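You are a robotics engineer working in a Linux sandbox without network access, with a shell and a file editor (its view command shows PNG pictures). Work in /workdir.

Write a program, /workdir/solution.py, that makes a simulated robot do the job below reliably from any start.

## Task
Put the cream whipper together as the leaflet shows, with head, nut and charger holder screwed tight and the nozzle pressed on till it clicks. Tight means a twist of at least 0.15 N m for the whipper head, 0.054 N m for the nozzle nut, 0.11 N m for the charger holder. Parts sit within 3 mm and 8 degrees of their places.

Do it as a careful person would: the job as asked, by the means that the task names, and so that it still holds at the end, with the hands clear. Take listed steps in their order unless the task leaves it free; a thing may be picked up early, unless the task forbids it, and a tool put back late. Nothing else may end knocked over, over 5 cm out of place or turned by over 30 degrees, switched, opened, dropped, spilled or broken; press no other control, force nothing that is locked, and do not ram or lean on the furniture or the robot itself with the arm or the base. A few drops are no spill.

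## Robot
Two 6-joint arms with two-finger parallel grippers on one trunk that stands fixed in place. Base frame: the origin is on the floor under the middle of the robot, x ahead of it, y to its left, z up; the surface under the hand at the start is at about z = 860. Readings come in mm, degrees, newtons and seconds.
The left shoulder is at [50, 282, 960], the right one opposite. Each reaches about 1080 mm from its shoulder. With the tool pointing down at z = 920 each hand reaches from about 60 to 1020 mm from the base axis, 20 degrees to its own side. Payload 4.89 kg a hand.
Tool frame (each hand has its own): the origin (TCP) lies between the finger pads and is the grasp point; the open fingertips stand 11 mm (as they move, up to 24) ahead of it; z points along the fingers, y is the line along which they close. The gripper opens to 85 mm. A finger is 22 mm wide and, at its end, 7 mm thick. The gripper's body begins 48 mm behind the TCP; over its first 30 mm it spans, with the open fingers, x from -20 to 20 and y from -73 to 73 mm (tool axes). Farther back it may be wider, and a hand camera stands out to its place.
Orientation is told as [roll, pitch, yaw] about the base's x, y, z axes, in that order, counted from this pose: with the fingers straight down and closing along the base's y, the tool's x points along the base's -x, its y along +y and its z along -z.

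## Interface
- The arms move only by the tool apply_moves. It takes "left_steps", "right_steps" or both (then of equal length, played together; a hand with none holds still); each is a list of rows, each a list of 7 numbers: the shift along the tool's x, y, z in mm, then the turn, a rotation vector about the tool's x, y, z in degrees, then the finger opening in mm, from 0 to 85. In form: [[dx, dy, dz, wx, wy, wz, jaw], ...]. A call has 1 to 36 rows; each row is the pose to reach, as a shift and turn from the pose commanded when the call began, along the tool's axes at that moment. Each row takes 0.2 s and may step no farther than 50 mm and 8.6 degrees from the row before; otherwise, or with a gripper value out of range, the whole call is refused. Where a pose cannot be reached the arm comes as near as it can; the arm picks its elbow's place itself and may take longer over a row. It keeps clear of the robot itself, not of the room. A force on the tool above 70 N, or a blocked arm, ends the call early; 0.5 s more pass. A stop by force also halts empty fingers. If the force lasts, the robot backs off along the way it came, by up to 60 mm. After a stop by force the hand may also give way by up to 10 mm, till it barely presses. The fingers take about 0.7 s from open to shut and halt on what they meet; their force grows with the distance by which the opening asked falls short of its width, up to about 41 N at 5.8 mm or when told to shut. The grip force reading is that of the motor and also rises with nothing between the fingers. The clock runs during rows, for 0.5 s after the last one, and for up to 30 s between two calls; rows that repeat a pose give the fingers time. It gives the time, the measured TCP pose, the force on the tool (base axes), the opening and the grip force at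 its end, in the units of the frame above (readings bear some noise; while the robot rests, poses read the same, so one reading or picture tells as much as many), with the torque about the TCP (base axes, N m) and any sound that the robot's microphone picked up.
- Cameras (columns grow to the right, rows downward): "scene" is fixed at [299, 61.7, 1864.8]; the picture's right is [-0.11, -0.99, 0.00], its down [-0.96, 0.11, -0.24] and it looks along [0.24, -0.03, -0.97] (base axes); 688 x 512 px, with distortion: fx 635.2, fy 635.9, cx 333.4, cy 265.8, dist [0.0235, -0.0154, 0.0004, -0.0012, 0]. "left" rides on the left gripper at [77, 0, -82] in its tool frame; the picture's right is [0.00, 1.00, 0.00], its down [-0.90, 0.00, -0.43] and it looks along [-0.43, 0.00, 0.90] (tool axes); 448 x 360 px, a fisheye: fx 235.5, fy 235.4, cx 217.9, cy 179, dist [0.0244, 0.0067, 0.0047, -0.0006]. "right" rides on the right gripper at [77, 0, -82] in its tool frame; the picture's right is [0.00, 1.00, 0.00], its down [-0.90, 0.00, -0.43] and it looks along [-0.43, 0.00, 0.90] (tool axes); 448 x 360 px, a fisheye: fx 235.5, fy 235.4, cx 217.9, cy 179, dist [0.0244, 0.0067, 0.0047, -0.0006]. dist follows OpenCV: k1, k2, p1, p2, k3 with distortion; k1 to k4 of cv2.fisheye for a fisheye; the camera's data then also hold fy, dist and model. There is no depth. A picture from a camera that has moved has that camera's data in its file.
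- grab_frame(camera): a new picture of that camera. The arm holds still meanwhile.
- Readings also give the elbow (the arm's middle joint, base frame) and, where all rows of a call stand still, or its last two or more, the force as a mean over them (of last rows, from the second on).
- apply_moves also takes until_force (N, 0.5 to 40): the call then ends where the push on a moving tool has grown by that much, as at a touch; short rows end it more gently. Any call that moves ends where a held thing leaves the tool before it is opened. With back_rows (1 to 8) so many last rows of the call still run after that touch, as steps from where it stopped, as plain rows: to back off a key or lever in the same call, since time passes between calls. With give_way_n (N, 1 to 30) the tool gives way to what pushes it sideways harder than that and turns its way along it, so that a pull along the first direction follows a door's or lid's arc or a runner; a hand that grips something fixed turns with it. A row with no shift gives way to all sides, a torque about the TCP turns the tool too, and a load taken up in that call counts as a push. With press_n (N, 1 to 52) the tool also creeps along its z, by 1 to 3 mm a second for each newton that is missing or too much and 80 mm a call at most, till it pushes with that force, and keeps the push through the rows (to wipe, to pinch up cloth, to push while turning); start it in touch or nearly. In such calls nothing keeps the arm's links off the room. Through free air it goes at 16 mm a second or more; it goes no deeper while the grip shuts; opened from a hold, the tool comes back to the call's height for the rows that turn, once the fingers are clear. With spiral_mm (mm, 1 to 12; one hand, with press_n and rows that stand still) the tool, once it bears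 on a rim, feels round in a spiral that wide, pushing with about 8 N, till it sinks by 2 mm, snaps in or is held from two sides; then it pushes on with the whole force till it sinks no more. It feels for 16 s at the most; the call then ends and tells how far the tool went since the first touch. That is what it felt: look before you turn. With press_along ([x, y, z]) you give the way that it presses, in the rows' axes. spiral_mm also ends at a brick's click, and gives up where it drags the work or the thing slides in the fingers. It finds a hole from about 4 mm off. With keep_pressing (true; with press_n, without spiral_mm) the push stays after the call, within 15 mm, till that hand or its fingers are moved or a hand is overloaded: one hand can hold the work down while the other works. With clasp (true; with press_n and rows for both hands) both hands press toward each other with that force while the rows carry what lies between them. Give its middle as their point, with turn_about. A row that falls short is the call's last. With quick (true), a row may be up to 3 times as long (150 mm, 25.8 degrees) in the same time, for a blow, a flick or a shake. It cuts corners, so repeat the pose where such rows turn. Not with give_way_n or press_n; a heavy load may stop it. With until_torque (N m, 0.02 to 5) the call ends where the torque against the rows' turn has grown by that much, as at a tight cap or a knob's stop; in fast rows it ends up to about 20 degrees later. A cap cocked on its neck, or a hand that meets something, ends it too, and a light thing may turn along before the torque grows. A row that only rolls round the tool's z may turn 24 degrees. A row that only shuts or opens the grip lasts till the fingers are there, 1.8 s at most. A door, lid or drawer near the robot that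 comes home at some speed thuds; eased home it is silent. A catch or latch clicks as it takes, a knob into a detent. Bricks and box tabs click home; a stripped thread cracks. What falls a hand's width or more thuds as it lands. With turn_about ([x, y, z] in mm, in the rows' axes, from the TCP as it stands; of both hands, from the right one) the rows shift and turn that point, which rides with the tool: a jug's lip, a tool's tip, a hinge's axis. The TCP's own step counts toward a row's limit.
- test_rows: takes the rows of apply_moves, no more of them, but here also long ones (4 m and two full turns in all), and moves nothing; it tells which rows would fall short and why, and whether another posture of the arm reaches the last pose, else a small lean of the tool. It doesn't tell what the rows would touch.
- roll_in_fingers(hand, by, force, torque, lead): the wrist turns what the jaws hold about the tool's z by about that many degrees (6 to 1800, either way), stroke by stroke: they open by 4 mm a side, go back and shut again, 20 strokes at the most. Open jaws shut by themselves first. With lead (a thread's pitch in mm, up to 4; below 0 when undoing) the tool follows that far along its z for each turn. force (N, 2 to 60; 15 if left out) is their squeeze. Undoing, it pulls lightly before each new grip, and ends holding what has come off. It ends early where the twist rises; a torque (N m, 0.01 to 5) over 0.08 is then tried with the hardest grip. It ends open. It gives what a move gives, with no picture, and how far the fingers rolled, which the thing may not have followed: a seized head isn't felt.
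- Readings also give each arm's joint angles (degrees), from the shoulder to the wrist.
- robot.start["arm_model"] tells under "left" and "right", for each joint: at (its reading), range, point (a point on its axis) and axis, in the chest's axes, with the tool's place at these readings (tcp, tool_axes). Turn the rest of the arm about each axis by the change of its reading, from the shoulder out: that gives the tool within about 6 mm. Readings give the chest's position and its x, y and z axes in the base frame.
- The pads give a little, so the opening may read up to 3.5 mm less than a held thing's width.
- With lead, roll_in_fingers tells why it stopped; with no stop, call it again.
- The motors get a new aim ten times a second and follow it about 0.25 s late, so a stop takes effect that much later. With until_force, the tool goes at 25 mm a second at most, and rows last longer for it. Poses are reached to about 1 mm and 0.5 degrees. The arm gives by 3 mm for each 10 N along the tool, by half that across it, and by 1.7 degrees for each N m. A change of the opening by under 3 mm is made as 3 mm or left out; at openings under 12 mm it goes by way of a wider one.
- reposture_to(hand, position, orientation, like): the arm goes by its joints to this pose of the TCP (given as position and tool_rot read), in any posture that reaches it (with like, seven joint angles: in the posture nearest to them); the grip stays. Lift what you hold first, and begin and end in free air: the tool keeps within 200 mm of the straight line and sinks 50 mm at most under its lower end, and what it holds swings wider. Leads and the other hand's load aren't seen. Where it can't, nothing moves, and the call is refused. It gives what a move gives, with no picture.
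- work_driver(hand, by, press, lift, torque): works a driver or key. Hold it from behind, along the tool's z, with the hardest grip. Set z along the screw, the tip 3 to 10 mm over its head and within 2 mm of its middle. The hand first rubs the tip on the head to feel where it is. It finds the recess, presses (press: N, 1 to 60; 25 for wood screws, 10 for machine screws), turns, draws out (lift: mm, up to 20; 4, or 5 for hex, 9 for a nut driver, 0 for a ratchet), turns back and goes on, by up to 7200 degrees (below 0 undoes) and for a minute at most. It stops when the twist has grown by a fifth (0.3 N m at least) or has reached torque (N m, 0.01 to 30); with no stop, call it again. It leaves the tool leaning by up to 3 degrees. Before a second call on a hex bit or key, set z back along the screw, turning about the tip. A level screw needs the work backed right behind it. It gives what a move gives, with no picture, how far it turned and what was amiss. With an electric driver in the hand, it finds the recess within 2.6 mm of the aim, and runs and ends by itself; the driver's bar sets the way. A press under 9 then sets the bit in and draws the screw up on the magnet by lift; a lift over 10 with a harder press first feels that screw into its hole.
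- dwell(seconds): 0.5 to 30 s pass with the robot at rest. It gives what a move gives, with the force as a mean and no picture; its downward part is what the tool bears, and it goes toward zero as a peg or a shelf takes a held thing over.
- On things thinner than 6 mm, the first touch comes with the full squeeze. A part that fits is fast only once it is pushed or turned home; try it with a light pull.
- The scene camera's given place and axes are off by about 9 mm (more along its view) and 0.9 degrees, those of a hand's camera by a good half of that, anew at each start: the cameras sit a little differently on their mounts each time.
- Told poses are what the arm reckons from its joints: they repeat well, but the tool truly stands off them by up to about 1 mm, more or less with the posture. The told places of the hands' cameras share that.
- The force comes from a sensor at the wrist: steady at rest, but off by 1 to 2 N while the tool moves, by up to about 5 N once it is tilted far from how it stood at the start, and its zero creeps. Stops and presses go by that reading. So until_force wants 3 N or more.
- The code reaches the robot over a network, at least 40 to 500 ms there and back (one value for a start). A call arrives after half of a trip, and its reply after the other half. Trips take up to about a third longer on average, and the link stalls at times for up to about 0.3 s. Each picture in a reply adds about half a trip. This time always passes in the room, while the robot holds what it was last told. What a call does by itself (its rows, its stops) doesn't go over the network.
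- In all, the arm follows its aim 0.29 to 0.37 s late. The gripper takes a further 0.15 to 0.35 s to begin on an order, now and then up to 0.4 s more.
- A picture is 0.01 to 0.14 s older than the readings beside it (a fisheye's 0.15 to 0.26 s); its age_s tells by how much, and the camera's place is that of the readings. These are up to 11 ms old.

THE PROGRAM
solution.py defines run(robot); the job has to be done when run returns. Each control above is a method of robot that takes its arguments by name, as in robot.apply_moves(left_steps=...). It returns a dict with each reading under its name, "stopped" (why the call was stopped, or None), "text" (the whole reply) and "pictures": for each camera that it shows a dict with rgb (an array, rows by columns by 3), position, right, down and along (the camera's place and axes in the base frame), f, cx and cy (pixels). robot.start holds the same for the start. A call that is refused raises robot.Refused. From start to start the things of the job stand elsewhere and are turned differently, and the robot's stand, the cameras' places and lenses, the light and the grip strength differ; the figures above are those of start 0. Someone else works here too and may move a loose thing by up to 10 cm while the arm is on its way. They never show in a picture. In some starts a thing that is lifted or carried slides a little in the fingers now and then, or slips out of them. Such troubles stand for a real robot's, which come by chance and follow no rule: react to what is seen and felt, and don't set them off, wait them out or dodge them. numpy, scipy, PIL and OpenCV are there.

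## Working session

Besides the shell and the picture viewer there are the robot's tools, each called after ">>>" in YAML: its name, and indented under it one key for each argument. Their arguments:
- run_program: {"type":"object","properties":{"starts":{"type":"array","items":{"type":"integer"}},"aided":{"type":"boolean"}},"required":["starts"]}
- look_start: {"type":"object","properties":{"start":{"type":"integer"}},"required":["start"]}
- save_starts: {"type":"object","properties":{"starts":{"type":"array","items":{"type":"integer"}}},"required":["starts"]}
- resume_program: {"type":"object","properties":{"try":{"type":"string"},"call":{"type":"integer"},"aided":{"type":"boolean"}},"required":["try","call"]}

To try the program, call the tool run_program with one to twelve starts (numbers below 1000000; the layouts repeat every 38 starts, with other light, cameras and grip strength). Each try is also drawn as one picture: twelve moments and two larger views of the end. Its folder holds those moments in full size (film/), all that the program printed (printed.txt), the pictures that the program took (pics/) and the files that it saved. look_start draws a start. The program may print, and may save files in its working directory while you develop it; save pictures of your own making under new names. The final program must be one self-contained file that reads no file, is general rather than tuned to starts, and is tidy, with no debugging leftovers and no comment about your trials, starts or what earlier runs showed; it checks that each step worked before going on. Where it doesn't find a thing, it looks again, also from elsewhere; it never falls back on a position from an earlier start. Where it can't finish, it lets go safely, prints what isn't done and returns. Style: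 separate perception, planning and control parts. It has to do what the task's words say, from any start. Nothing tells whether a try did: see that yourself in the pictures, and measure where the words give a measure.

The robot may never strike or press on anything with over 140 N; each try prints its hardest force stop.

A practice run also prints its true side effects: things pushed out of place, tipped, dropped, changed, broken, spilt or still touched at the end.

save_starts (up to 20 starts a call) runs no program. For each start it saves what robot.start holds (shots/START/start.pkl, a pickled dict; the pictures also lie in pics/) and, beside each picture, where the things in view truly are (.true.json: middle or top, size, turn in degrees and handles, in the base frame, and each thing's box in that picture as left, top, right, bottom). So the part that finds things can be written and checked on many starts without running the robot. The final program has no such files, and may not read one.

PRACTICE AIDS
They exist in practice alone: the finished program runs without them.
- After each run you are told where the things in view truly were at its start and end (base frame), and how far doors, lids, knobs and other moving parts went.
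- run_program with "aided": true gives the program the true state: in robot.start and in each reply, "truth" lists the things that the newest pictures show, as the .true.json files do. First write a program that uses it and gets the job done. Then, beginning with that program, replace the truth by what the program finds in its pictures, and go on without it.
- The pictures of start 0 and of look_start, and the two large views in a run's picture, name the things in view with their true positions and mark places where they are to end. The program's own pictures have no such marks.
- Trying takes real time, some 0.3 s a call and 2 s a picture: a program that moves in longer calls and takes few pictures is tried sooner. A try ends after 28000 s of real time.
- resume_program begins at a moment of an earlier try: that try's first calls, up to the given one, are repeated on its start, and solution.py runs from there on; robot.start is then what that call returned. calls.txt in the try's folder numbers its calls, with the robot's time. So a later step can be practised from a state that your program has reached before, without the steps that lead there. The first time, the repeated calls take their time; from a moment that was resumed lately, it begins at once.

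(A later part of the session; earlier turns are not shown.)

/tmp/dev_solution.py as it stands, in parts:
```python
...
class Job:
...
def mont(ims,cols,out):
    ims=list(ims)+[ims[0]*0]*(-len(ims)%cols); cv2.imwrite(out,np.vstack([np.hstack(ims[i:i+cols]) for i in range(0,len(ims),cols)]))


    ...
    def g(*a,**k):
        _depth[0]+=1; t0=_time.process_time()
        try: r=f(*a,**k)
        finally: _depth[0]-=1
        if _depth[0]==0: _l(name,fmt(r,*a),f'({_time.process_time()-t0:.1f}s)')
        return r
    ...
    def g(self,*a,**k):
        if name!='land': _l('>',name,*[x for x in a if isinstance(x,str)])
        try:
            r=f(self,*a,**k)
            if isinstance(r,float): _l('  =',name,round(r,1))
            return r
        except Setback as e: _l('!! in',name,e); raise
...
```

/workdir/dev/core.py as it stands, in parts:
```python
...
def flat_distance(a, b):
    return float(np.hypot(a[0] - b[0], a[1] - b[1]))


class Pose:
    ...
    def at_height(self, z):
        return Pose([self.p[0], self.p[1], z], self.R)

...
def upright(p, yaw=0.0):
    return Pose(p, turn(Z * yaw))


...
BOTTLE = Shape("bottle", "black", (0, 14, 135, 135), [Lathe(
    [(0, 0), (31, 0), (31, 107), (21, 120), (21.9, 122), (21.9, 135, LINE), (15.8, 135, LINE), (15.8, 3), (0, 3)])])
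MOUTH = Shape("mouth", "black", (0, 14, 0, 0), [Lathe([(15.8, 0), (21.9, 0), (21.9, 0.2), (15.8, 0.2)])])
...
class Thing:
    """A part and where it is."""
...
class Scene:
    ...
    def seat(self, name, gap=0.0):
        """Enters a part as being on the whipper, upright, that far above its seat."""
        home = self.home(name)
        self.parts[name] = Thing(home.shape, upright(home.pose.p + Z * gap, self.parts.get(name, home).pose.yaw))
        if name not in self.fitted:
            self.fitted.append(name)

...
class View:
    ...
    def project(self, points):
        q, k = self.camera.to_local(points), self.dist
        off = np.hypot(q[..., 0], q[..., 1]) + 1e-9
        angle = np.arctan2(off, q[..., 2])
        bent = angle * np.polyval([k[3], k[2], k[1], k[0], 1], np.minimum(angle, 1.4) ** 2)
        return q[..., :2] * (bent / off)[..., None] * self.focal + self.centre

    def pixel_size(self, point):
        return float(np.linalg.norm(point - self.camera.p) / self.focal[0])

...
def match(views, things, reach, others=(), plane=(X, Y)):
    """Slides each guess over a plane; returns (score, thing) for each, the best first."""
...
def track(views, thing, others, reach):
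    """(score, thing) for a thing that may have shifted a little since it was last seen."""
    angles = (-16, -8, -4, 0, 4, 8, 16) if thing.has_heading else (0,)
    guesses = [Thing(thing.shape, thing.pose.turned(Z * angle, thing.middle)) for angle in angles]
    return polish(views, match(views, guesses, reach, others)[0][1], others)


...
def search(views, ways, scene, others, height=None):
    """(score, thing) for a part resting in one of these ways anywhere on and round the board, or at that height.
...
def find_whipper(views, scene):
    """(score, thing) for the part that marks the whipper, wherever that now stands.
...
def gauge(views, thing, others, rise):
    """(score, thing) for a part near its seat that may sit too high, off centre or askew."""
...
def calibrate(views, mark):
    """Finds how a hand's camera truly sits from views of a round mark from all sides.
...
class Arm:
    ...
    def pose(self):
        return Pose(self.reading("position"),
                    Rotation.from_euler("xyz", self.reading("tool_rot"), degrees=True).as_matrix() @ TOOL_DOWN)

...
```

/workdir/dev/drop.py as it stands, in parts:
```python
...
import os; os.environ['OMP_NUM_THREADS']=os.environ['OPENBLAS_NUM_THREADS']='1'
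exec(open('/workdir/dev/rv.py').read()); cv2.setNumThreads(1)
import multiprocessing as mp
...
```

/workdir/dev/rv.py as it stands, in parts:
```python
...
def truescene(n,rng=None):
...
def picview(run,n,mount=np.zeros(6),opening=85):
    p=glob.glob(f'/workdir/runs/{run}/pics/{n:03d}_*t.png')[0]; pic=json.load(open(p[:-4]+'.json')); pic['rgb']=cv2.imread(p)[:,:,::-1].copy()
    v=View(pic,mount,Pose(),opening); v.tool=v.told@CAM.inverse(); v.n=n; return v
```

>>> run_program:
  starts: [102,103,104,105,106,107,108,109,110,111,112,113]

```text
start 102: the program ran to its end; ended at 1308 s after 589 calls; force stops 0; side effects: none; picture: runs/050_start102/film.png
truly, at the start (base frame, mm): whipper bottle middle [600.0, 110.0, 939.0], turned 142.0 degrees; measuring tube middle [612.0, 209.0, 898.0], turned 96.0 degrees; head gasket middle [469.0, 338.0, 892.0], turned -84.0 degrees; gas charger middle [576.0, 309.0, 904.0], turned 100.0 degrees; whipper head middle [569.0, 377.0, 894.0], turned -167.0 degrees; nozzle nut middle [470.0, -51.0, 881.0], turned -168.0 degrees; piping nozzle middle [440.0, -104.0, 880.0], turned -164.0 degrees; charger holder middle [644.0, 0.0, 886.0], turned 144.0 degrees; dairy board middle [542.0, 125.0, 875.0], turned -84.0 degrees
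truly, at the end (base frame, mm): whipper bottle middle [602.0, 112.0, 939.0], turned 138.0 degrees; whipper head middle [600.0, 119.0, 1019.0], turned 19.0 degrees; nozzle nut middle [586.0, 106.0, 1040.0], turned 48.0 degrees; piping nozzle middle [586.0, 106.0, 1062.0], turned -103.0 degrees; charger holder middle [616.0, 116.0, 1065.0], turned 49.0 degrees; raclette cheese slice middle [400.0, 713.0, 868.0]; cheese plate middle [438.0, 717.0, 864.0], turned 96.0 degrees
truly, parts that move: linen drawer slides from 0 (shut) to 361 (open) mm: 0 at the start, 0 to 0 on the way, 0 at the end; fondue fork drawer slides from 0 (shut) to 361 (open) mm: 0 at the start, 0 to 0 on the way, 0 at the end
nut: the nut has slipped out
nut: the nut has slipped out
The whipper is put together.

start 103: the program ran to its end; ended at 1309 s after 517 calls; force stops 0; side effects: none; picture: runs/050_start103/film.png
truly, at the start (base frame, mm): whipper bottle middle [494.0, 173.0, 939.0], turned -35.0 degrees; measuring tube middle [367.0, 268.0, 898.0], turned 145.0 degrees; head gasket middle [422.0, 355.0, 892.0], turned -79.0 degrees; gas charger middle [524.0, -111.0, 904.0], turned -25.0 degrees; whipper head middle [513.0, 362.0, 894.0], turned -21.0 degrees; nozzle nut middle [608.0, -28.0, 881.0], turned 129.0 degrees; piping nozzle middle [384.0, 151.0, 880.0], turned 96.0 degrees; charger holder middle [548.0, -35.0, 886.0], turned 29.0 degrees; juice glass middle [640.0, 534.0, 903.0], turned 101.0 degrees; juice glass middle [659.0, 436.0, 903.0], turned 101.0 degrees; raclette cheese slice middle [332.0, 708.0, 868.0]; dairy board middle [515.0, 149.0, 875.0], turned -79.0 degrees; raclette cheese slice middle [407.0, 723.0, 868.0]; cheese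 plate middle [370.0, 715.0, 864.0], turned 101.0 degrees; raclette pan middle [518.0, 715.0, 871.0], turned 11.0 degrees
truly, at the end (base frame, mm): whipper bottle middle [493.0, 173.0, 939.0], turned -40.0 degrees; whipper head middle [495.0, 165.0, 1019.0], turned -163.0 degrees; nozzle nut middle [509.0, 178.0, 1040.0], turned -53.0 degrees; piping nozzle middle [509.0, 178.0, 1062.0], turned -111.0 degrees; charger holder middle [480.0, 168.0, 1065.0], turned 2.0 degrees; raclette cheese slice middle [332.0, 708.0, 868.0]; cheese plate middle [370.0, 715.0, 864.0], turned 101.0 degrees; raclette cheese slice middle [407.0, 723.0, 868.0]; juice glass middle [640.0, 534.0, 903.0], turned 101.0 degrees; juice glass middle [659.0, 436.0, 903.0], turned 101.0 degrees
The whipper is put together.

start 104: the program ran to its end; ended at 1308 s after 517 calls; force stops 0; side effects: none; picture: runs/050_start104/film.png
truly, at the start (base frame, mm): whipper bottle middle [506.0, -143.0, 939.0], turned 15.0 degrees; measuring tube middle [608.0, 102.0, 898.0], turned -140.0 degrees; head gasket middle [536.0, 91.0, 892.0], turned -97.0 degrees; gas charger middle [405.0, -333.0, 904.0], turned -81.0 degrees; whipper head middle [496.0, -14.0, 894.0], turned -141.0 degrees; nozzle nut middle [539.0, -238.0, 881.0], turned 10.0 degrees; piping nozzle middle [436.0, -136.0, 880.0], turned 177.0 degrees; charger holder middle [530.0, -324.0, 886.0], turned -178.0 degrees; dairy board middle [557.0, -134.0, 875.0], turned -97.0 degrees
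truly, at the end (base frame, mm): whipper bottle middle [508.0, -141.0, 939.0], turned 7.0 degrees; measuring tube middle [508.0, -141.0, 991.0], turned -163.0 degrees; head gasket middle [508.0, -141.0, 1011.0], turned -128.0 degrees; gas charger middle [518.0, -130.0, 1059.0], turned -24.0 degrees; whipper head middle [502.0, -135.0, 1019.0], turned 44.0 degrees; nozzle nut middle [496.0, -152.0, 1040.0], turned 118.0 degrees; piping nozzle middle [496.0, -152.0, 1062.0], turned 114.0 degrees; charger holder middle [518.0, -131.0, 1065.0], turned 75.0 degrees; raclette cheese slice middle [562.0, 484.0, 868.0]; cheese plate middle [599.0, 479.0, 864.0], turned 83.0 degrees
The whipper is put together.

start 105: the program ran to its end; ended at 1367 s after 562 calls; force stops 0; side effects: none; picture: runs/050_start105/film.png
truly, at the start (base frame, mm): whipper bottle middle [582.0, -83.0, 939.0], turned 176.0 degrees; measuring tube middle [515.0, 193.0, 898.0], turned 82.0 degrees; head gasket middle [585.0, 167.0, 892.0], turned -98.0 degrees; gas charger middle [645.0, -288.0, 904.0], turned -135.0 degrees; whipper head middle [690.0, 203.0, 894.0], turned 6.0 degrees; nozzle nut middle [697.0, -25.0, 881.0], turned 151.0 degrees; piping nozzle middle [628.0, -325.0, 880.0], turned -62.0 degrees; charger holder middle [493.0, -258.0, 886.0], turned -135.0 degrees; dairy board middle [602.0, -58.0, 875.0], turned -98.0 degrees; walnut middle [749.0, -384.0, 879.0], turned 134.0 degrees
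truly, at the end (base frame, mm): whipper bottle middle [581.0, -83.0, 939.0], turned 173.0 degrees; gas charger middle [568.0, -86.0, 1059.0], turned -122.0 degrees; whipper head middle [583.0, -91.0, 1019.0], turned -171.0 degrees; nozzle nut middle [598.0, -80.0, 1040.0], turned -126.0 degrees; piping nozzle middle [598.0, -80.0, 1062.0], turned 164.0 degrees; charger holder middle [567.0, -85.0, 1065.0], turned 61.0 degrees
holder: the holder is not under the fingers
The whipper is put together.

start 106: the program ran to its end; ended at 1283 s after 499 calls; force stops 0; side effects: none; picture: runs/050_start106/film.png
truly, at the start (base frame, mm): whipper bottle middle [600.0, 69.0, 939.0], turned -108.0 degrees; measuring tube middle [578.0, 354.0, 898.0], turned 53.0 degrees; head gasket middle [467.0, 322.0, 892.0], turned -81.0 degrees; gas charger middle [652.0, -58.0, 904.0], turned 91.0 degrees; whipper head middle [464.0, 151.0, 894.0], turned 26.0 degrees; nozzle nut middle [614.0, 185.0, 881.0], turned 129.0 degrees; piping nozzle middle [483.0, -107.0, 880.0], turned -6.0 degrees; charger holder middle [484.0, 70.0, 886.0], turned -101.0 degrees; juice glass middle [695.0, 427.0, 903.0], turned 99.0 degrees; juice glass middle [679.0, 526.0, 903.0], turned 99.0 degrees; dairy board middle [551.0, 113.0, 875.0], turned -81.0 degrees; leaflet middle [788.0, 168.0, 993.0], turned -81.0 degrees; orange half middle [808.0, 450.0, 892.0], turned 99.0 degrees; orange half middle [794.0, 534.0, 892.0], turned 99.0 degrees; breakfast board middle [796.0, 522.0, 867.0], turned 99.0 degrees
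truly, at the end (base frame, mm): whipper bottle middle [602.0, 65.0, 939.0], turned -108.0 degrees; whipper head middle [606.0, 58.0, 1019.0], turned -150.0 degrees; nozzle nut middle [616.0, 74.0, 1040.0], turned -136.0 degrees; piping nozzle middle [616.0, 74.0, 1062.0], turned -61.0 degrees; charger holder middle [590.0, 58.0, 1065.0], turned -13.0 degrees; raclette cheese slice middle [378.0, 711.0, 868.0]; cheese plate middle [416.0, 717.0, 864.0], turned 99.0 degrees; raclette cheese slice middle [453.0, 723.0, 868.0]
truly, parts that move: linen drawer slides from 0 (shut) to 361 (open) mm: 0 at the start, 0 to 0 on the way, 0 at the end; fondue fork drawer slides from 0 (shut) to 361 (open) mm: 0 at the start, 0 to 0 on the way, 0 at the end
nut: the nut is no longer where it was
The whipper is put together.

start 107: the program ran to its end; ended at 1517 s after 563 calls; force stops 0; side effects: none; picture: runs/050_start107/film.png
truly, at the start (base frame, mm): whipper bottle middle [615.0, -35.0, 939.0], turned -117.0 degrees; measuring tube middle [477.0, 22.0, 898.0], turned -154.0 degrees; head gasket middle [534.0, 222.0, 892.0], turned -93.0 degrees; gas charger middle [494.0, 166.0, 904.0], turned 106.0 degrees; whipper head middle [622.0, 266.0, 894.0], turned 125.0 degrees; nozzle nut middle [652.0, -174.0, 881.0], turned 149.0 degrees; piping nozzle middle [641.0, -252.0, 880.0], turned -15.0 degrees; charger holder middle [546.0, -267.0, 886.0], turned -149.0 degrees; dairy board middle [571.0, -1.0, 875.0], turned -93.0 degrees; walnut middle [750.0, -312.0, 879.0], turned 140.0 degrees; leaflet middle [826.0, -10.0, 993.0], turned -93.0 degrees; walnut middle [751.0, -351.0, 880.0], turned 94.0 degrees; walnut middle [801.0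, -310.0, 880.0], turned 119.0 degrees; walnut middle [752.0, -390.0, 880.0], turned 109.0 degrees; walnut middle [787.0, -353.0, 879.0], turned 130.0 degrees; nut tray middle [796.0, -349.0, 875.0], turned 87.0 degrees
truly, at the end (base frame, mm): whipper bottle middle [619.0, -36.0, 939.0], turned -129.0 degrees; gas charger middle [633.0, -36.0, 1059.0], turned 119.0 degrees; whipper head middle [619.0, -28.0, 1019.0], turned -2.0 degrees; nozzle nut middle [602.0, -36.0, 1040.0], turned 68.0 degrees; piping nozzle middle [602.0, -36.0, 1062.0], turned 105.0 degrees; charger holder middle [633.0, -37.0, 1065.0], turned -35.0 degrees; raclette cheese slice middle [538.0, 606.0, 868.0]; cheese plate middle [576.0, 604.0, 864.0], turned 87.0 degrees
head: the head has slipped out
nut: the nut has slipped out
The whipper is put together.

start 108: the program ran to its end; ended at 1536 s after 588 calls; force stops 0; side effects: none; picture: runs/050_start108/film.png
truly, at the start (base frame, mm): whipper bottle middle [459.0, -36.0, 939.0], turned 137.0 degrees; measuring tube middle [366.0, 11.0, 898.0], turned 2.0 degrees; head gasket middle [399.0, 213.0, 892.0], turned -89.0 degrees; gas charger middle [543.0, -232.0, 904.0], turned -68.0 degrees; whipper head middle [522.0, 185.0, 894.0], turned -103.0 degrees; nozzle nut middle [333.0, -87.0, 881.0], turned 24.0 degrees; piping nozzle middle [430.0, -241.0, 880.0], turned 93.0 degrees; charger holder middle [384.0, -220.0, 886.0], turned 3.0 degrees; leaflet middle [696.0, 0.0, 993.0], turned -89.0 degrees; walnut middle [644.0, -307.0, 879.0], turned 145.0 degrees; walnut middle [694.0, -301.0, 880.0], turned 123.0 degrees; dairy board middle [454.0, -6.0, 875.0], turned -89.0 degrees; walnut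 middle [648.0, -346.0, 880.0], turned 98.0 degrees; walnut middle [684.0, -346.0, 879.0], turned 134.0 degrees; walnut middle [729.0, -299.0, 879.0], turned 117.0 degrees; walnut middle [652.0, -385.0, 880.0], turned 114.0 degrees
truly, at the end (base frame, mm): whipper bottle middle [462.0, -36.0, 939.0], turned 134.0 degrees; gas charger middle [471.0, -26.0, 1059.0], turned 177.0 degrees; whipper head middle [456.0, -30.0, 1019.0], turned 46.0 degrees; nozzle nut middle [450.0, -48.0, 1040.0], turned -32.0 degrees; piping nozzle middle [450.0, -48.0, 1062.0], turned 148.0 degrees; charger holder middle [472.0, -26.0, 1065.0], turned 63.0 degrees; raclette cheese slice middle [361.0, 592.0, 868.0]; cheese plate middle [400.0, 593.0, 864.0], turned 91.0 degrees; raclette cheese slice middle [437.0, 594.0, 868.0]; raclette pan middle [546.0, 568.0, 871.0], turned 1.0 degrees; juice glass middle [635.0, 368.0, 903.0], turned 91.0 degrees
nut: the nut has slipped out
charger: the charger has slipped out
The whipper is put together.

start 109: the program ran to its end; ended at 1335 s after 547 calls; force stops 0; side effects: none; picture: runs/050_start109/film.png
truly, at the start (base frame, mm): whipper bottle middle [425.0, 201.0, 939.0], turned 79.0 degrees; measuring tube middle [424.0, -26.0, 898.0], turned -134.0 degrees; head gasket middle [412.0, 305.0, 892.0], turned -86.0 degrees; gas charger middle [476.0, -179.0, 904.0], turned 174.0 degrees; whipper head middle [556.0, 240.0, 894.0], turned 29.0 degrees; nozzle nut middle [375.0, -164.0, 881.0], turned 45.0 degrees; piping nozzle middle [604.0, -167.0, 880.0], turned 139.0 degrees; charger holder middle [517.0, -89.0, 886.0], turned -129.0 degrees; dairy board middle [477.0, 89.0, 875.0], turned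 -86.0 degrees; juice glass middle [648.0, 372.0, 903.0], turned 94.0 degrees; juice glass middle [641.0, 471.0, 903.0], turned 94.0 degrees
truly, at the end (base frame, mm): whipper bottle middle [425.0, 200.0, 939.0], turned 73.0 degrees; whipper head middle [422.0, 208.0, 1019.0], turned 22.0 degrees; nozzle nut middle [409.0, 194.0, 1040.0], turned 33.0 degrees; piping nozzle middle [409.0, 194.0, 1062.0], turned -53.0 degrees; charger holder middle [438.0, 205.0, 1065.0], turned 4.0 degrees; raclette cheese slice middle [358.0, 682.0, 868.0]; cheese plate middle [396.0, 685.0, 864.0], turned 94.0 degrees; juice glass middle [641.0, 471.0, 903.0], turned 94.0 degrees; juice glass middle [648.0, 372.0, 903.0], turned 94.0 degrees
nozzle: the nozzle is not under the fingers
The whipper is put together.

start 110: the program ran to its end; ended at 1159 s after 506 calls; force stops 0; side effects: none; picture: runs/050_start110/film.png
truly, at the start (base frame, mm): whipper bottle middle [601.0, -271.0, 939.0], turned 93.0 degrees; measuring tube middle [484.0, -283.0, 898.0], turned 180.0 degrees; head gasket middle [573.0, 33.0, 892.0], turned -102.0 degrees; gas charger middle [590.0, -438.0, 904.0], turned 77.0 degrees; whipper head middle [628.0, -73.0, 894.0], turned 157.0 degrees; nozzle nut middle [404.0, -394.0, 881.0], turned 160.0 degrees; piping nozzle middle [512.0, -34.0, 880.0], turned 107.0 degrees; charger holder middle [485.0, -148.0, 886.0], turned -138.0 degrees; dairy board middle [575.0, -192.0, 875.0], turned -102.0 degrees; leaflet middle [811.0, -244.0, 993.0], turned -102.0 degrees; walnut middle [687.0, -530.0, 879.0], turned 131.0 degrees; walnut middle [682.0, -569.0, 880.0], turned 84.0 degrees; walnut middle [738.0, -536.0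, 880.0], turned 109.0 degrees; walnut middle [676.0, -607.0, 880.0], turned 100.0 degrees; walnut middle [717.0, -577.0, 879.0], turned 120.0 degrees; nut tray middle [726.0, -574.0, 875.0], turned 78.0 degrees
truly, at the end (base frame, mm): whipper bottle middle [604.0, -269.0, 939.0], turned 89.0 degrees; head gasket middle [604.0, -269.0, 1011.0], turned -146.0 degrees; whipper head middle [599.0, -263.0, 1019.0], turned 34.0 degrees; nozzle nut middle [590.0, -279.0, 1040.0], turned -43.0 degrees; piping nozzle middle [590.0, -279.0, 1062.0], turned 43.0 degrees; charger holder middle [616.0, -262.0, 1065.0], turned -2.0 degrees; raclette cheese slice middle [627.0, 410.0, 868.0]
The whipper is put together.

start 111: the program ran to its end; ended at 1239 s after 552 calls; force stops 0; side effects: none; picture: runs/050_start111/film.png
truly, at the start (base frame, mm): whipper bottle middle [467.0, -178.0, 939.0], turned -30.0 degrees; measuring tube middle [542.0, 103.0, 898.0], turned -77.0 degrees; head gasket middle [416.0, 110.0, 892.0], turned -99.0 degrees; gas charger middle [462.0, -402.0, 904.0], turned -9.0 degrees; whipper head middle [353.0, -9.0, 894.0], turned 39.0 degrees; nozzle nut middle [359.0, -305.0, 881.0], turned -13.0 degrees; piping nozzle middle [328.0, -371.0, 880.0], turned -79.0 degrees; charger holder middle [275.0, -302.0, 886.0], turned 104.0 degrees; dairy board middle [432.0, -115.0, 875.0], turned -99.0 degrees; walnut middle [565.0, -445.0, 879.0], turned 134.0 degrees; walnut middle [562.0, -484.0, 880.0], turned 88.0 degrees; walnut middle [560.0, -523.0, 880.0], turned 104.0 degrees; walnut middle [598.0, -490.0, 879.0], turned 124.0 degrees; walnut middle [616.0, -448.0, 880.0], turned 113.0 degrees; walnut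 middle [592.0, -528.0, 879.0], turned 97.0 degrees; juice glass middle [661.0, 123.0, 903.0], turned 81.0 degrees
truly, at the end (base frame, mm): whipper bottle middle [466.0, -179.0, 939.0], turned -40.0 degrees; gas charger middle [455.0, -188.0, 1059.0], turned 46.0 degrees; whipper head middle [471.0, -185.0, 1019.0], turned -139.0 degrees; nozzle nut middle [478.0, -167.0, 1040.0], turned 109.0 degrees; piping nozzle middle [478.0, -167.0, 1062.0], turned -46.0 degrees; charger holder middle [455.0, -188.0, 1065.0], turned 62.0 degrees; raclette cheese slice middle [446.0, 490.0, 868.0]; cheese plate middle [483.0, 484.0, 864.0], turned 81.0 degrees; raclette cheese slice middle [521.0, 478.0, 868.0]; walnut middle [562.0, -484.0, 880.0], turned 88.0 degrees; walnut middle [565.0, -445.0, 879.0], turned 134.0 degrees; walnut middle [560.0, -523.0, 880.0], turned 104.0 degrees; walnut middle [598.0, -490.0, 879.0], turned 124.0 degrees; walnut middle [592.0, -528.0, 879.0], turned 97.0 degrees; walnut middle [616.0, -448.0, 880.0], turned 113.0 degrees; nut tray middle [607.0, -486.0, 875.0], turned 81.0 degrees
nut: the nut has slipped out
The whipper is put together.

start 112: the program ran to its end; ended at 1321 s after 540 calls; force stops 0; side effects: none; picture: runs/050_start112/film.png
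truly, at the start (base frame, mm): whipper bottle middle [434.0, -157.0, 939.0], turned -85.0 degrees; measuring tube middle [457.0, -288.0, 898.0], turned 157.0 degrees; head gasket middle [473.0, 72.0, 892.0], turned -99.0 degrees; gas charger middle [445.0, -337.0, 904.0], turned 152.0 degrees; whipper head middle [604.0, 80.0, 894.0], turned 109.0 degrees; nozzle nut middle [426.0, -86.0, 881.0], turned 53.0 degrees; piping nozzle middle [314.0, -382.0, 880.0], turned 79.0 degrees; charger holder middle [367.0, -87.0, 886.0], turned -158.0 degrees; leaflet middle [726.0, -207.0, 993.0], turned -100.0 degrees; dairy board middle [486.0, -153.0, 875.0], turned -99.0 degrees; walnut middle [616.0, -498.0, 879.0], turned 134.0 degrees; walnut middle [613.0, -537.0, 880.0], turned 87.0 degrees; walnut middle [667.0, -501.0, 880.0], turned 112.0 degrees
truly, at the end (base frame, mm): whipper bottle middle [434.0, -153.0, 939.0], turned -106.0 degrees; measuring tube middle [433.0, -153.0, 991.0], turned 152.0 degrees; head gasket middle [433.0, -152.0, 1011.0], turned -159.0 degrees; gas charger middle [437.0, -140.0, 1059.0], turned -120.0 degrees; whipper head middle [426.0, -151.0, 1019.0], turned 78.0 degrees; nozzle nut middle [430.0, -170.0, 1040.0], turned 68.0 degrees; piping nozzle middle [430.0, -170.0, 1062.0], turned -2.0 degrees; charger holder middle [437.0, -139.0, 1065.0], turned 119.0 degrees; raclette cheese slice middle [512.0, 439.0, 868.0]; cheese plate middle [549.0, 432.0, 864.0], turned 80.0 degrees; raclette cheese slice middle [586.0, 426.0, 868.0]; walnut middle [616.0, -498.0, 879.0], turned 134.0 degrees; walnut middle [613.0, -537.0, 880.0], turned 87.0 degrees; walnut middle [609.0, -576.0, 880.0], turned 103.0 degrees
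truly, parts that move: fondue fork drawer slides from 0 (shut) to 361 (open) mm: 0 at the start, 0 to 0 on the way, 0 at the end
The whipper is put together.

start 113: the program ran to its end; ended at 1352 s after 563 calls; force stops 0; side effects: none; picture: runs/050_start113/film.png
truly, at the start (base frame, mm): whipper bottle middle [522.0, 49.0, 939.0], turned 161.0 degrees; measuring tube middle [503.0, -111.0, 898.0], turned 13.0 degrees; head gasket middle [427.0, 195.0, 892.0], turned -101.0 degrees; gas charger middle [453.0, 111.0, 904.0], turned 31.0 degrees; whipper head middle [336.0, 75.0, 894.0], turned -12.0 degrees; nozzle nut middle [522.0, -12.0, 881.0], turned 93.0 degrees; piping nozzle middle [309.0, -127.0, 880.0], turned 147.0 degrees; charger holder middle [305.0, -60.0, 886.0], turned -44.0 degrees; juice glass middle [699.0, 314.0, 903.0], turned 79.0 degrees; leaflet middle [679.0, -59.0, 993.0], turned -101.0 degrees; dairy board middle [435.0, -30.0, 875.0], turned -101.0 degrees; juice glass middle [680.0, 216.0, 903.0], turned 79.0 degrees; raclette pan middle [655.0, 528.0, 871.0], turned -11.0 degrees; raclette cheese slice middle [554.0, 577.0, 868.0]; cheese plate middle [517.0, 584.0, 864.0], turned 79.0 degrees; orange half middle [826.0, 366.0, 892.0], turned 79.0 degrees
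truly, at the end (base frame, mm): whipper bottle middle [522.0, 47.0, 939.0], turned 158.0 degrees; whipper head middle [523.0, 39.0, 1019.0], turned -170.0 degrees; nozzle nut middle [538.0, 50.0, 1040.0], turned 99.0 degrees; piping nozzle middle [538.0, 50.0, 1062.0], turned 90.0 degrees; charger holder middle [508.0, 45.0, 1065.0], turned -32.0 degrees; raclette cheese slice middle [479.0, 591.0, 868.0]; walnut middle [553.0, -425.0, 880.0], turned 101.0 degrees; walnut middle [558.0, -387.0, 880.0], turned 86.0 degrees; hazelnut cup middle [530.0, -615.0, 898.0], turned -131.0 degrees; cheese plate middle [517.0, 584.0, 864.0], turned 79.0 degrees; walnut middle [562.0, -348.0, 879.0], turned 132.0 degrees; walnut middle [585.0, -431.0, 879.0], turned 95.0 degrees; walnut middle [593.0, -394.0, 879.0], turned 122.0 degrees; raclette cheese slice middle [554.0, 577.0, 868.0]; nut tray middle [602.0, -391.0, 875.0], turned 79.0 degrees; walnut middle [613.0, -352.0, 880.0], turned 111.0 degrees
tube: the tube is not on the whipper
tube: the tube is not on the whipper
tube: the tube is no longer where it was
The whipper is put together.
```

```bash
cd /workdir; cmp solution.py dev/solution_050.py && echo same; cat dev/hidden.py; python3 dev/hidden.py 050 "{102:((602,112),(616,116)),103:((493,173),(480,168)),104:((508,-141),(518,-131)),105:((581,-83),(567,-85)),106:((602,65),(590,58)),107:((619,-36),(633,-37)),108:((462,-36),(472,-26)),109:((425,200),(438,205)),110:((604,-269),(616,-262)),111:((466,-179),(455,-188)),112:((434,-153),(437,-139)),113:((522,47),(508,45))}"
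```

```text
same
import sys,glob,json
exec(open('/workdir/solution.py').read())
run_,ends=sys.argv[1],eval(sys.argv[2]); tiles=[]
for n,(b,h) in ends.items():
    P=[np.array([*b,1011.]),np.array([*h,1070.])]; last=[None,None]; row=[]
    for f in sorted(glob.glob(f'runs/{run_}_start{n}/pics/*t.json')):
        d=json.load(open(f)); d['rgb']=cv2.imread(f[:-4]+'png')[:,:,::-1].copy()
        if np.linalg.norm(np.array(d['position'])-P[0])>290: continue
        v=View(d,np.zeros(6),Pose(),70)
        for k,(col,pts) in enumerate((('red',zone(16,22,0,0)),('gold',zone(0,6,-15,15)))):
            px=v.project(P[k]+pts)
            if v.in_picture(px).all() and sample(cv2.dilate(v.colours[col],np.ones((25,25),np.uint8)),px[None]).mean()>.6: last[k]=(f,v)
    for k,x in enumerate(last):
        if x is None: print('none',n,k); row.append(np.zeros((200,200,3),np.uint8)); continue
        f,v=x
        c=v.project(P[k]-Z*10*k); s=200/(95/v.pixel_size(P[k]))
        im=cv2.warpAffine(v.rgb[:,:,::-1].copy(),np.array([[s,0,100-c[0]*s],[0,s,100-c[1]*s]]),(200,200),flags=cv2.INTER_CUBIC)
        cv2.putText(im,f"{n}:{f.split('/')[-1][:3]}",(3,14),0,.5,(0,255,255)); row.append(im)
    e=cv2.imread(sorted(glob.glob(f'runs/{run_}_start{n}/film/*.png'))[-1]); row.append(cv2.resize(e,(269,200),interpolation=cv2.INTER_AREA)); tiles.append(np.hstack(row))
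cv2.imwrite('/tmp/hidden.png',np.vstack([np.hstack(tiles[i:i+2]) for i in range(0,len(tiles),2)]))
```

View /tmp/hidden.png

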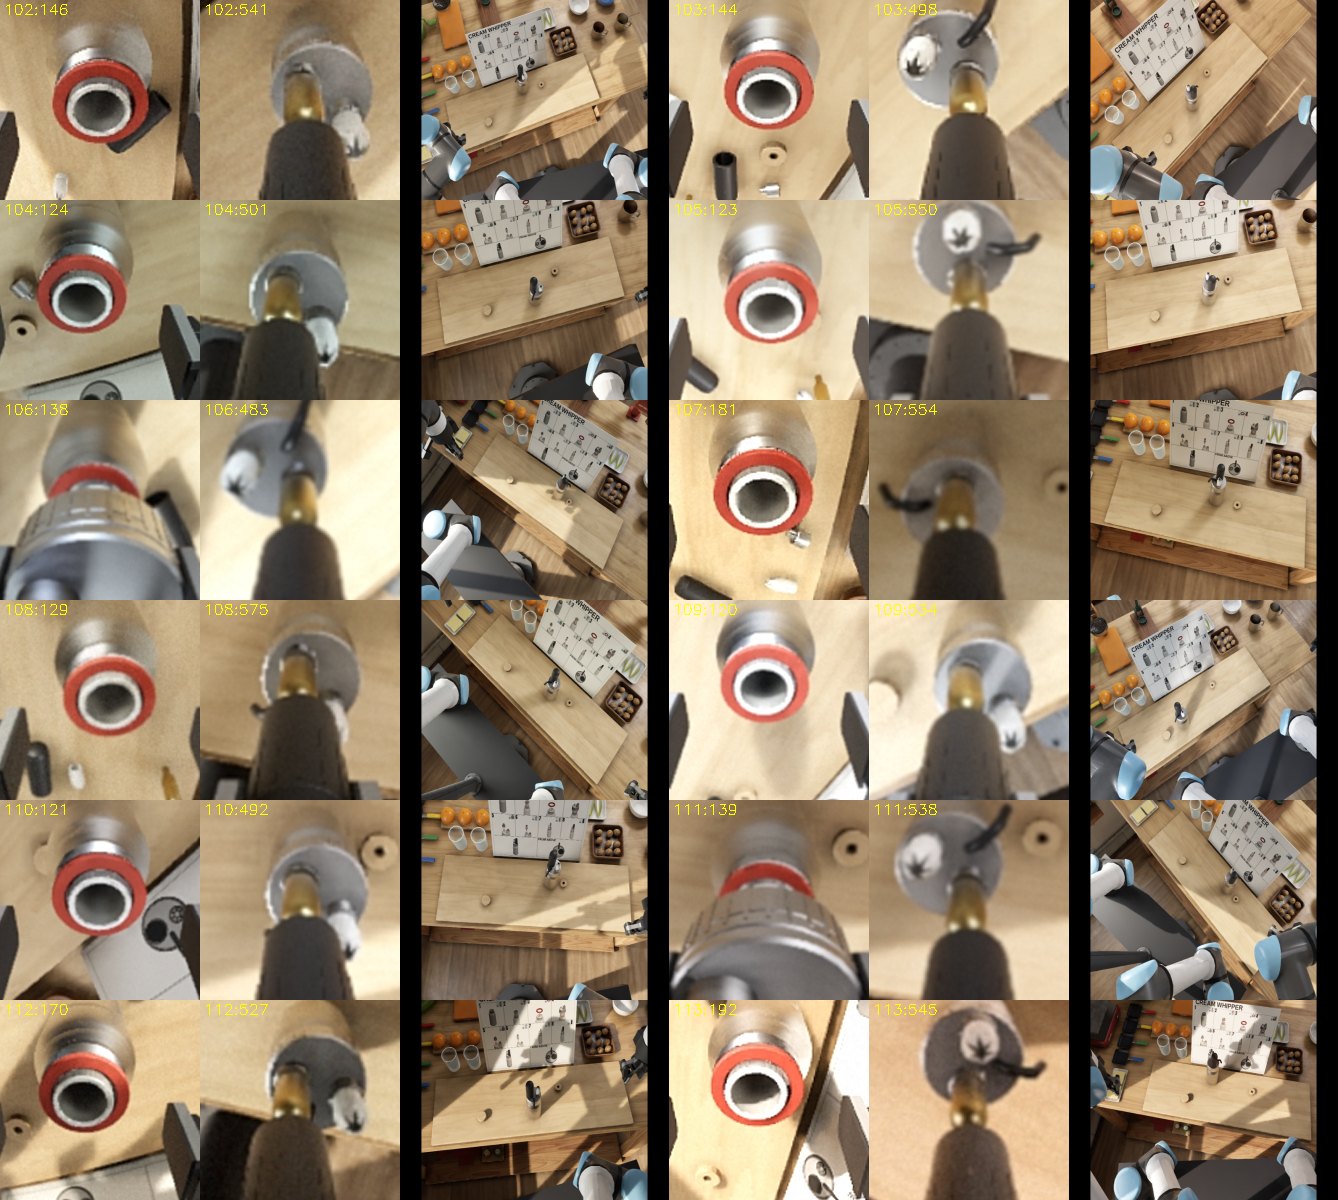

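```bash
cd /workdir && ls runs/050_start113/pics/*t.png | sed 's/.*\///; s/.png//' | head -70 | tr '\n' ' '; cat > /tmp/t113.py <<'E'
exec(open('/workdir/dev/rv.py').read())
ims=[]
for run,b,lo,hi,mx in (('050_start113',(522,49),28,135,18),('050_start106',(601,67),85,132,3),('050_start111',(467,-178),85,132,3)):
    k=0
    for f in sorted(glob.glob(f'/workdir/runs/{run}/pics/*t.png')):
        n=int(f.split('/')[-1][:3])
        if not lo<=n<=hi: continue
        v=picview(run,n); P=np.array([*b,1007.])
        if flat_distance(v.tool.p,P)>15 or k>=mx: continue
        k+=1; c=v.project(P); s=220/(90/v.pixel_size(P))
        im=cv2.warpAffine(v.rgb[:,:,::-1].copy(),np.array([[s,0,110-c[0]*s],[0,s,110-c[1]*s]]),(220,220),flags=cv2.INTER_CUBIC)
        cv2.putText(im,f"{run[-3:]}:{n}",(3,14),0,.5,(255,0,0)); ims.append(im)
mont(ims,6,'/tmp/a.png')
E
python3 /tmp/t113.py
```

```text
000_left 000_right 001_left 002_right 006_left 008_left 010_left 014_right 016_right 019_right 022_right 024_right 027_right 031_left 034_left 036_left 043_right 046_right 048_right 051_right 055_right 062_right 072_right 075_right 081_left 083_left 085_left 090_right 092_right 094_right 097_right 099_right 104_left 106_left 108_left 112_right 114_right 116_right 121_left 123_left 126_left 129_left 131_left 133_left 137_right 139_right 141_right 145_left 147_left 149_left 151_left 154_left 156_left 159_left 167_left 185_left 187_left 189_left 192_left 194_left 196_left 198_left 205_left 229_left 231_left 239_left 241_left 255_right 257_right 260_right 
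```

View /tmp/a.png

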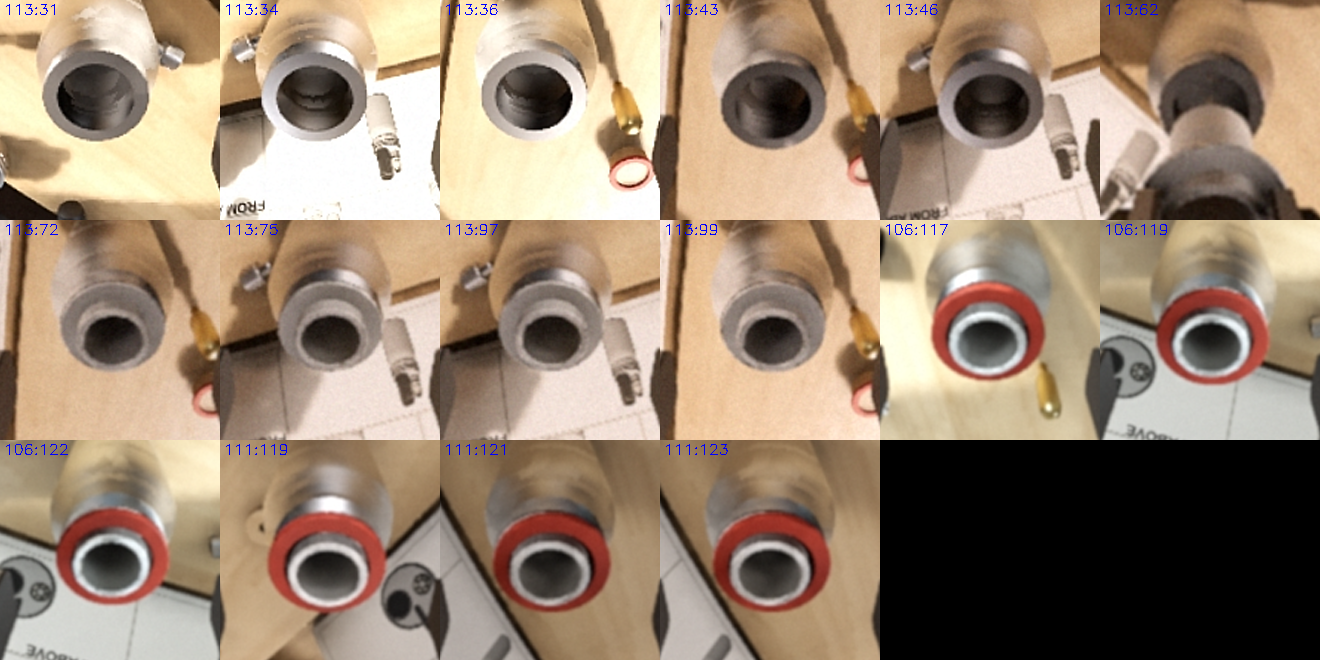

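```bash
cd /workdir && cat > /tmp/t113b.py <<'E'
exec(open('/workdir/dev/rv.py').read())
run='050_start113'
vs=[picview(run,n) for n in (22,24,27)]; mount,mk,sh=calibrate(vs,Thing(MOUTH,upright([522,49,1007]))); print(mount,sh)
s=truescene(37); s.parts['bottle']=Thing(BOTTLE,mk.pose.at_height(872)); s.seat('tube')
def lines(vs,t,o=()):
    sh=copy.copy(t.shape); sh.colour='wood'; return round(match(vs,[Thing(sh,t.pose)],1,o)[0][0],2)
for pair in ((43,46),(72,75),(97,99)):
    vs=[picview(run,n,mount,70) for n in pair]
    a=find_whipper(vs,s); g=gauge(vs,s.parts['tube'],[s.parts['bottle']],14); b=track(vs,s.parts['bottle'],[],3)
    print(pair,'whipper',round(a[0],2),a[1].pose.p,'gauge',round(g[0],2),g[1].pose.p,'bottle',round(b[0],2),'lines',lines(vs,s.parts['tube'],[s.parts['bottle']]),lines(vs,b[1]),'hid',round(track(vs,s.parts['tube'],[s.parts['bottle']],6)[0],2))
E
python3 /tmp/t113b.py; python3 - <<'E'
import glob,re,collections
import numpy as np
R=collections.defaultdict(list)
for f in sorted(glob.glob('/workdir/runs/0*_start*/log.txt')):
    if int(f.split('/')[-2][:3])<41: continue
    L=open(f).read().split('\n')
    for i,l in enumerate(L):
        m=re.search(r'(gauge|find_whipper) \[.*?\] (\S+) (\w+)',l)
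        if m:
            R[m.group(1),m.group(3)].append(float(m.group(2)))
            m2=re.search(r'track \[.*?\] (\S+) (\w+)',L[i+1])
            if m.group(1)=='gauge' and m2: R['margin',m.group(3)].append(round(float(m.group(2))-float(m2.group(1)),2))
for k,v in sorted(R.items()): print(k,len(v),sorted(v)[:6],np.median(v))
E
ls runs/045_start35/pics/*t.png | sed 's/.*\///; s/.png//' | sed -n 14,60p | tr '\n' ' '
```

```text
[-0.31 -0.79 -2.93 -0.43 -0.08 -0.04] 0.7805772334527311
(43, 46) whipper 0.27 [521.02  48.67 965.  ] gauge 0.31 [521.98  48.76 964.4 ] bottle 0.6 lines 0.51 0.65 hid 0.31
(72, 75) whipper 0.35 [521.47  48.89 965.  ] gauge 0.4 [522.05  48.62 964.87] bottle 0.5 lines 0.63 0.54 hid 0.4
(97, 99) whipper 0.34 [521.43  48.98 965.  ] gauge 0.39 [521.77  48.8  964.87] bottle 0.51 lines 0.61 0.54 hid 0.39
('find_whipper', 'bottle') 36 [0.57, 0.59, 0.6, 0.6, 0.61, 0.62] 0.64
('find_whipper', 'gasket') 64 [0.79, 0.8, 0.82, 0.82, 0.82, 0.82] 0.84
('find_whipper', 'head') 412 [0.45, 0.45, 0.45, 0.45, 0.45, 0.46] 0.6
('find_whipper', 'tube') 62 [0.4, 0.41, 0.51, 0.51, 0.51, 0.51] 0.6
('gauge', 'charger') 49 [0.59, 0.61, 0.62, 0.63, 0.63, 0.63] 0.67
('gauge', 'gasket') 32 [0.83, 0.85, 0.85, 0.86, 0.87, 0.87] 0.87
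('gauge', 'head') 30 [0.48, 0.53, 0.56, 0.56, 0.57, 0.58] 0.635
('gauge', 'holder') 28 [0.41, 0.42, 0.48, 0.49, 0.51, 0.52] 0.58
('gauge', 'nozzle') 31 [0.32, 0.33, 0.41, 0.44, 0.45, 0.46] 0.55
('gauge', 'tube') 31 [0.45, 0.58, 0.59, 0.6, 0.61, 0.62] 0.67
('margin', 'gasket') 32 [0.3, 0.3, 0.31, 0.31, 0.31, 0.31] 0.32
('margin', 'head') 30 [0.36, 0.43, 0.44, 0.45, 0.45, 0.48] 0.535
('margin', 'holder') 28 [0.28, 0.3, 0.37, 0.4, 0.42, 0.42] 0.49
('margin', 'nozzle') 31 [0.11, 0.12, 0.12, 0.18, 0.21, 0.22] 0.28
('margin', 'tube') 31 [0.07, 0.1, 0.14, 0.15, 0.16, 0.18] 0.24
036_left 039_left 042_left 048_right 050_right 053_right 057_right 072_right 075_right 077_right 080_right 083_right 091_right 100_right 103_right 105_right 107_right 110_right 112_right 115_right 124_right 143_right 145_right 150_left 152_left 154_left 157_right 159_right 162_right 165_right 167_right 169_right 171_right 174_right 176_right 179_right 187_right 205_right 208_right 210_right 212_right 214_right 216_right 219_right 225_right 249_right 252_right 
```

```bash
cd /workdir && cat > /tmp/t35.py <<'E'
exec(open('/workdir/dev/rv.py').read())
ims=[]
for n in (115,124,143,145,174,176,179,187,205):
    im=picview('045_start35',n).rgb[:,:,::-1].copy(); cv2.putText(im,str(n),(3,14),0,.5,(255,0,0)); ims.append(im)
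mont(ims,3,'/tmp/a.png')
E
python3 /tmp/t35.py
```

```text
(no output)
```

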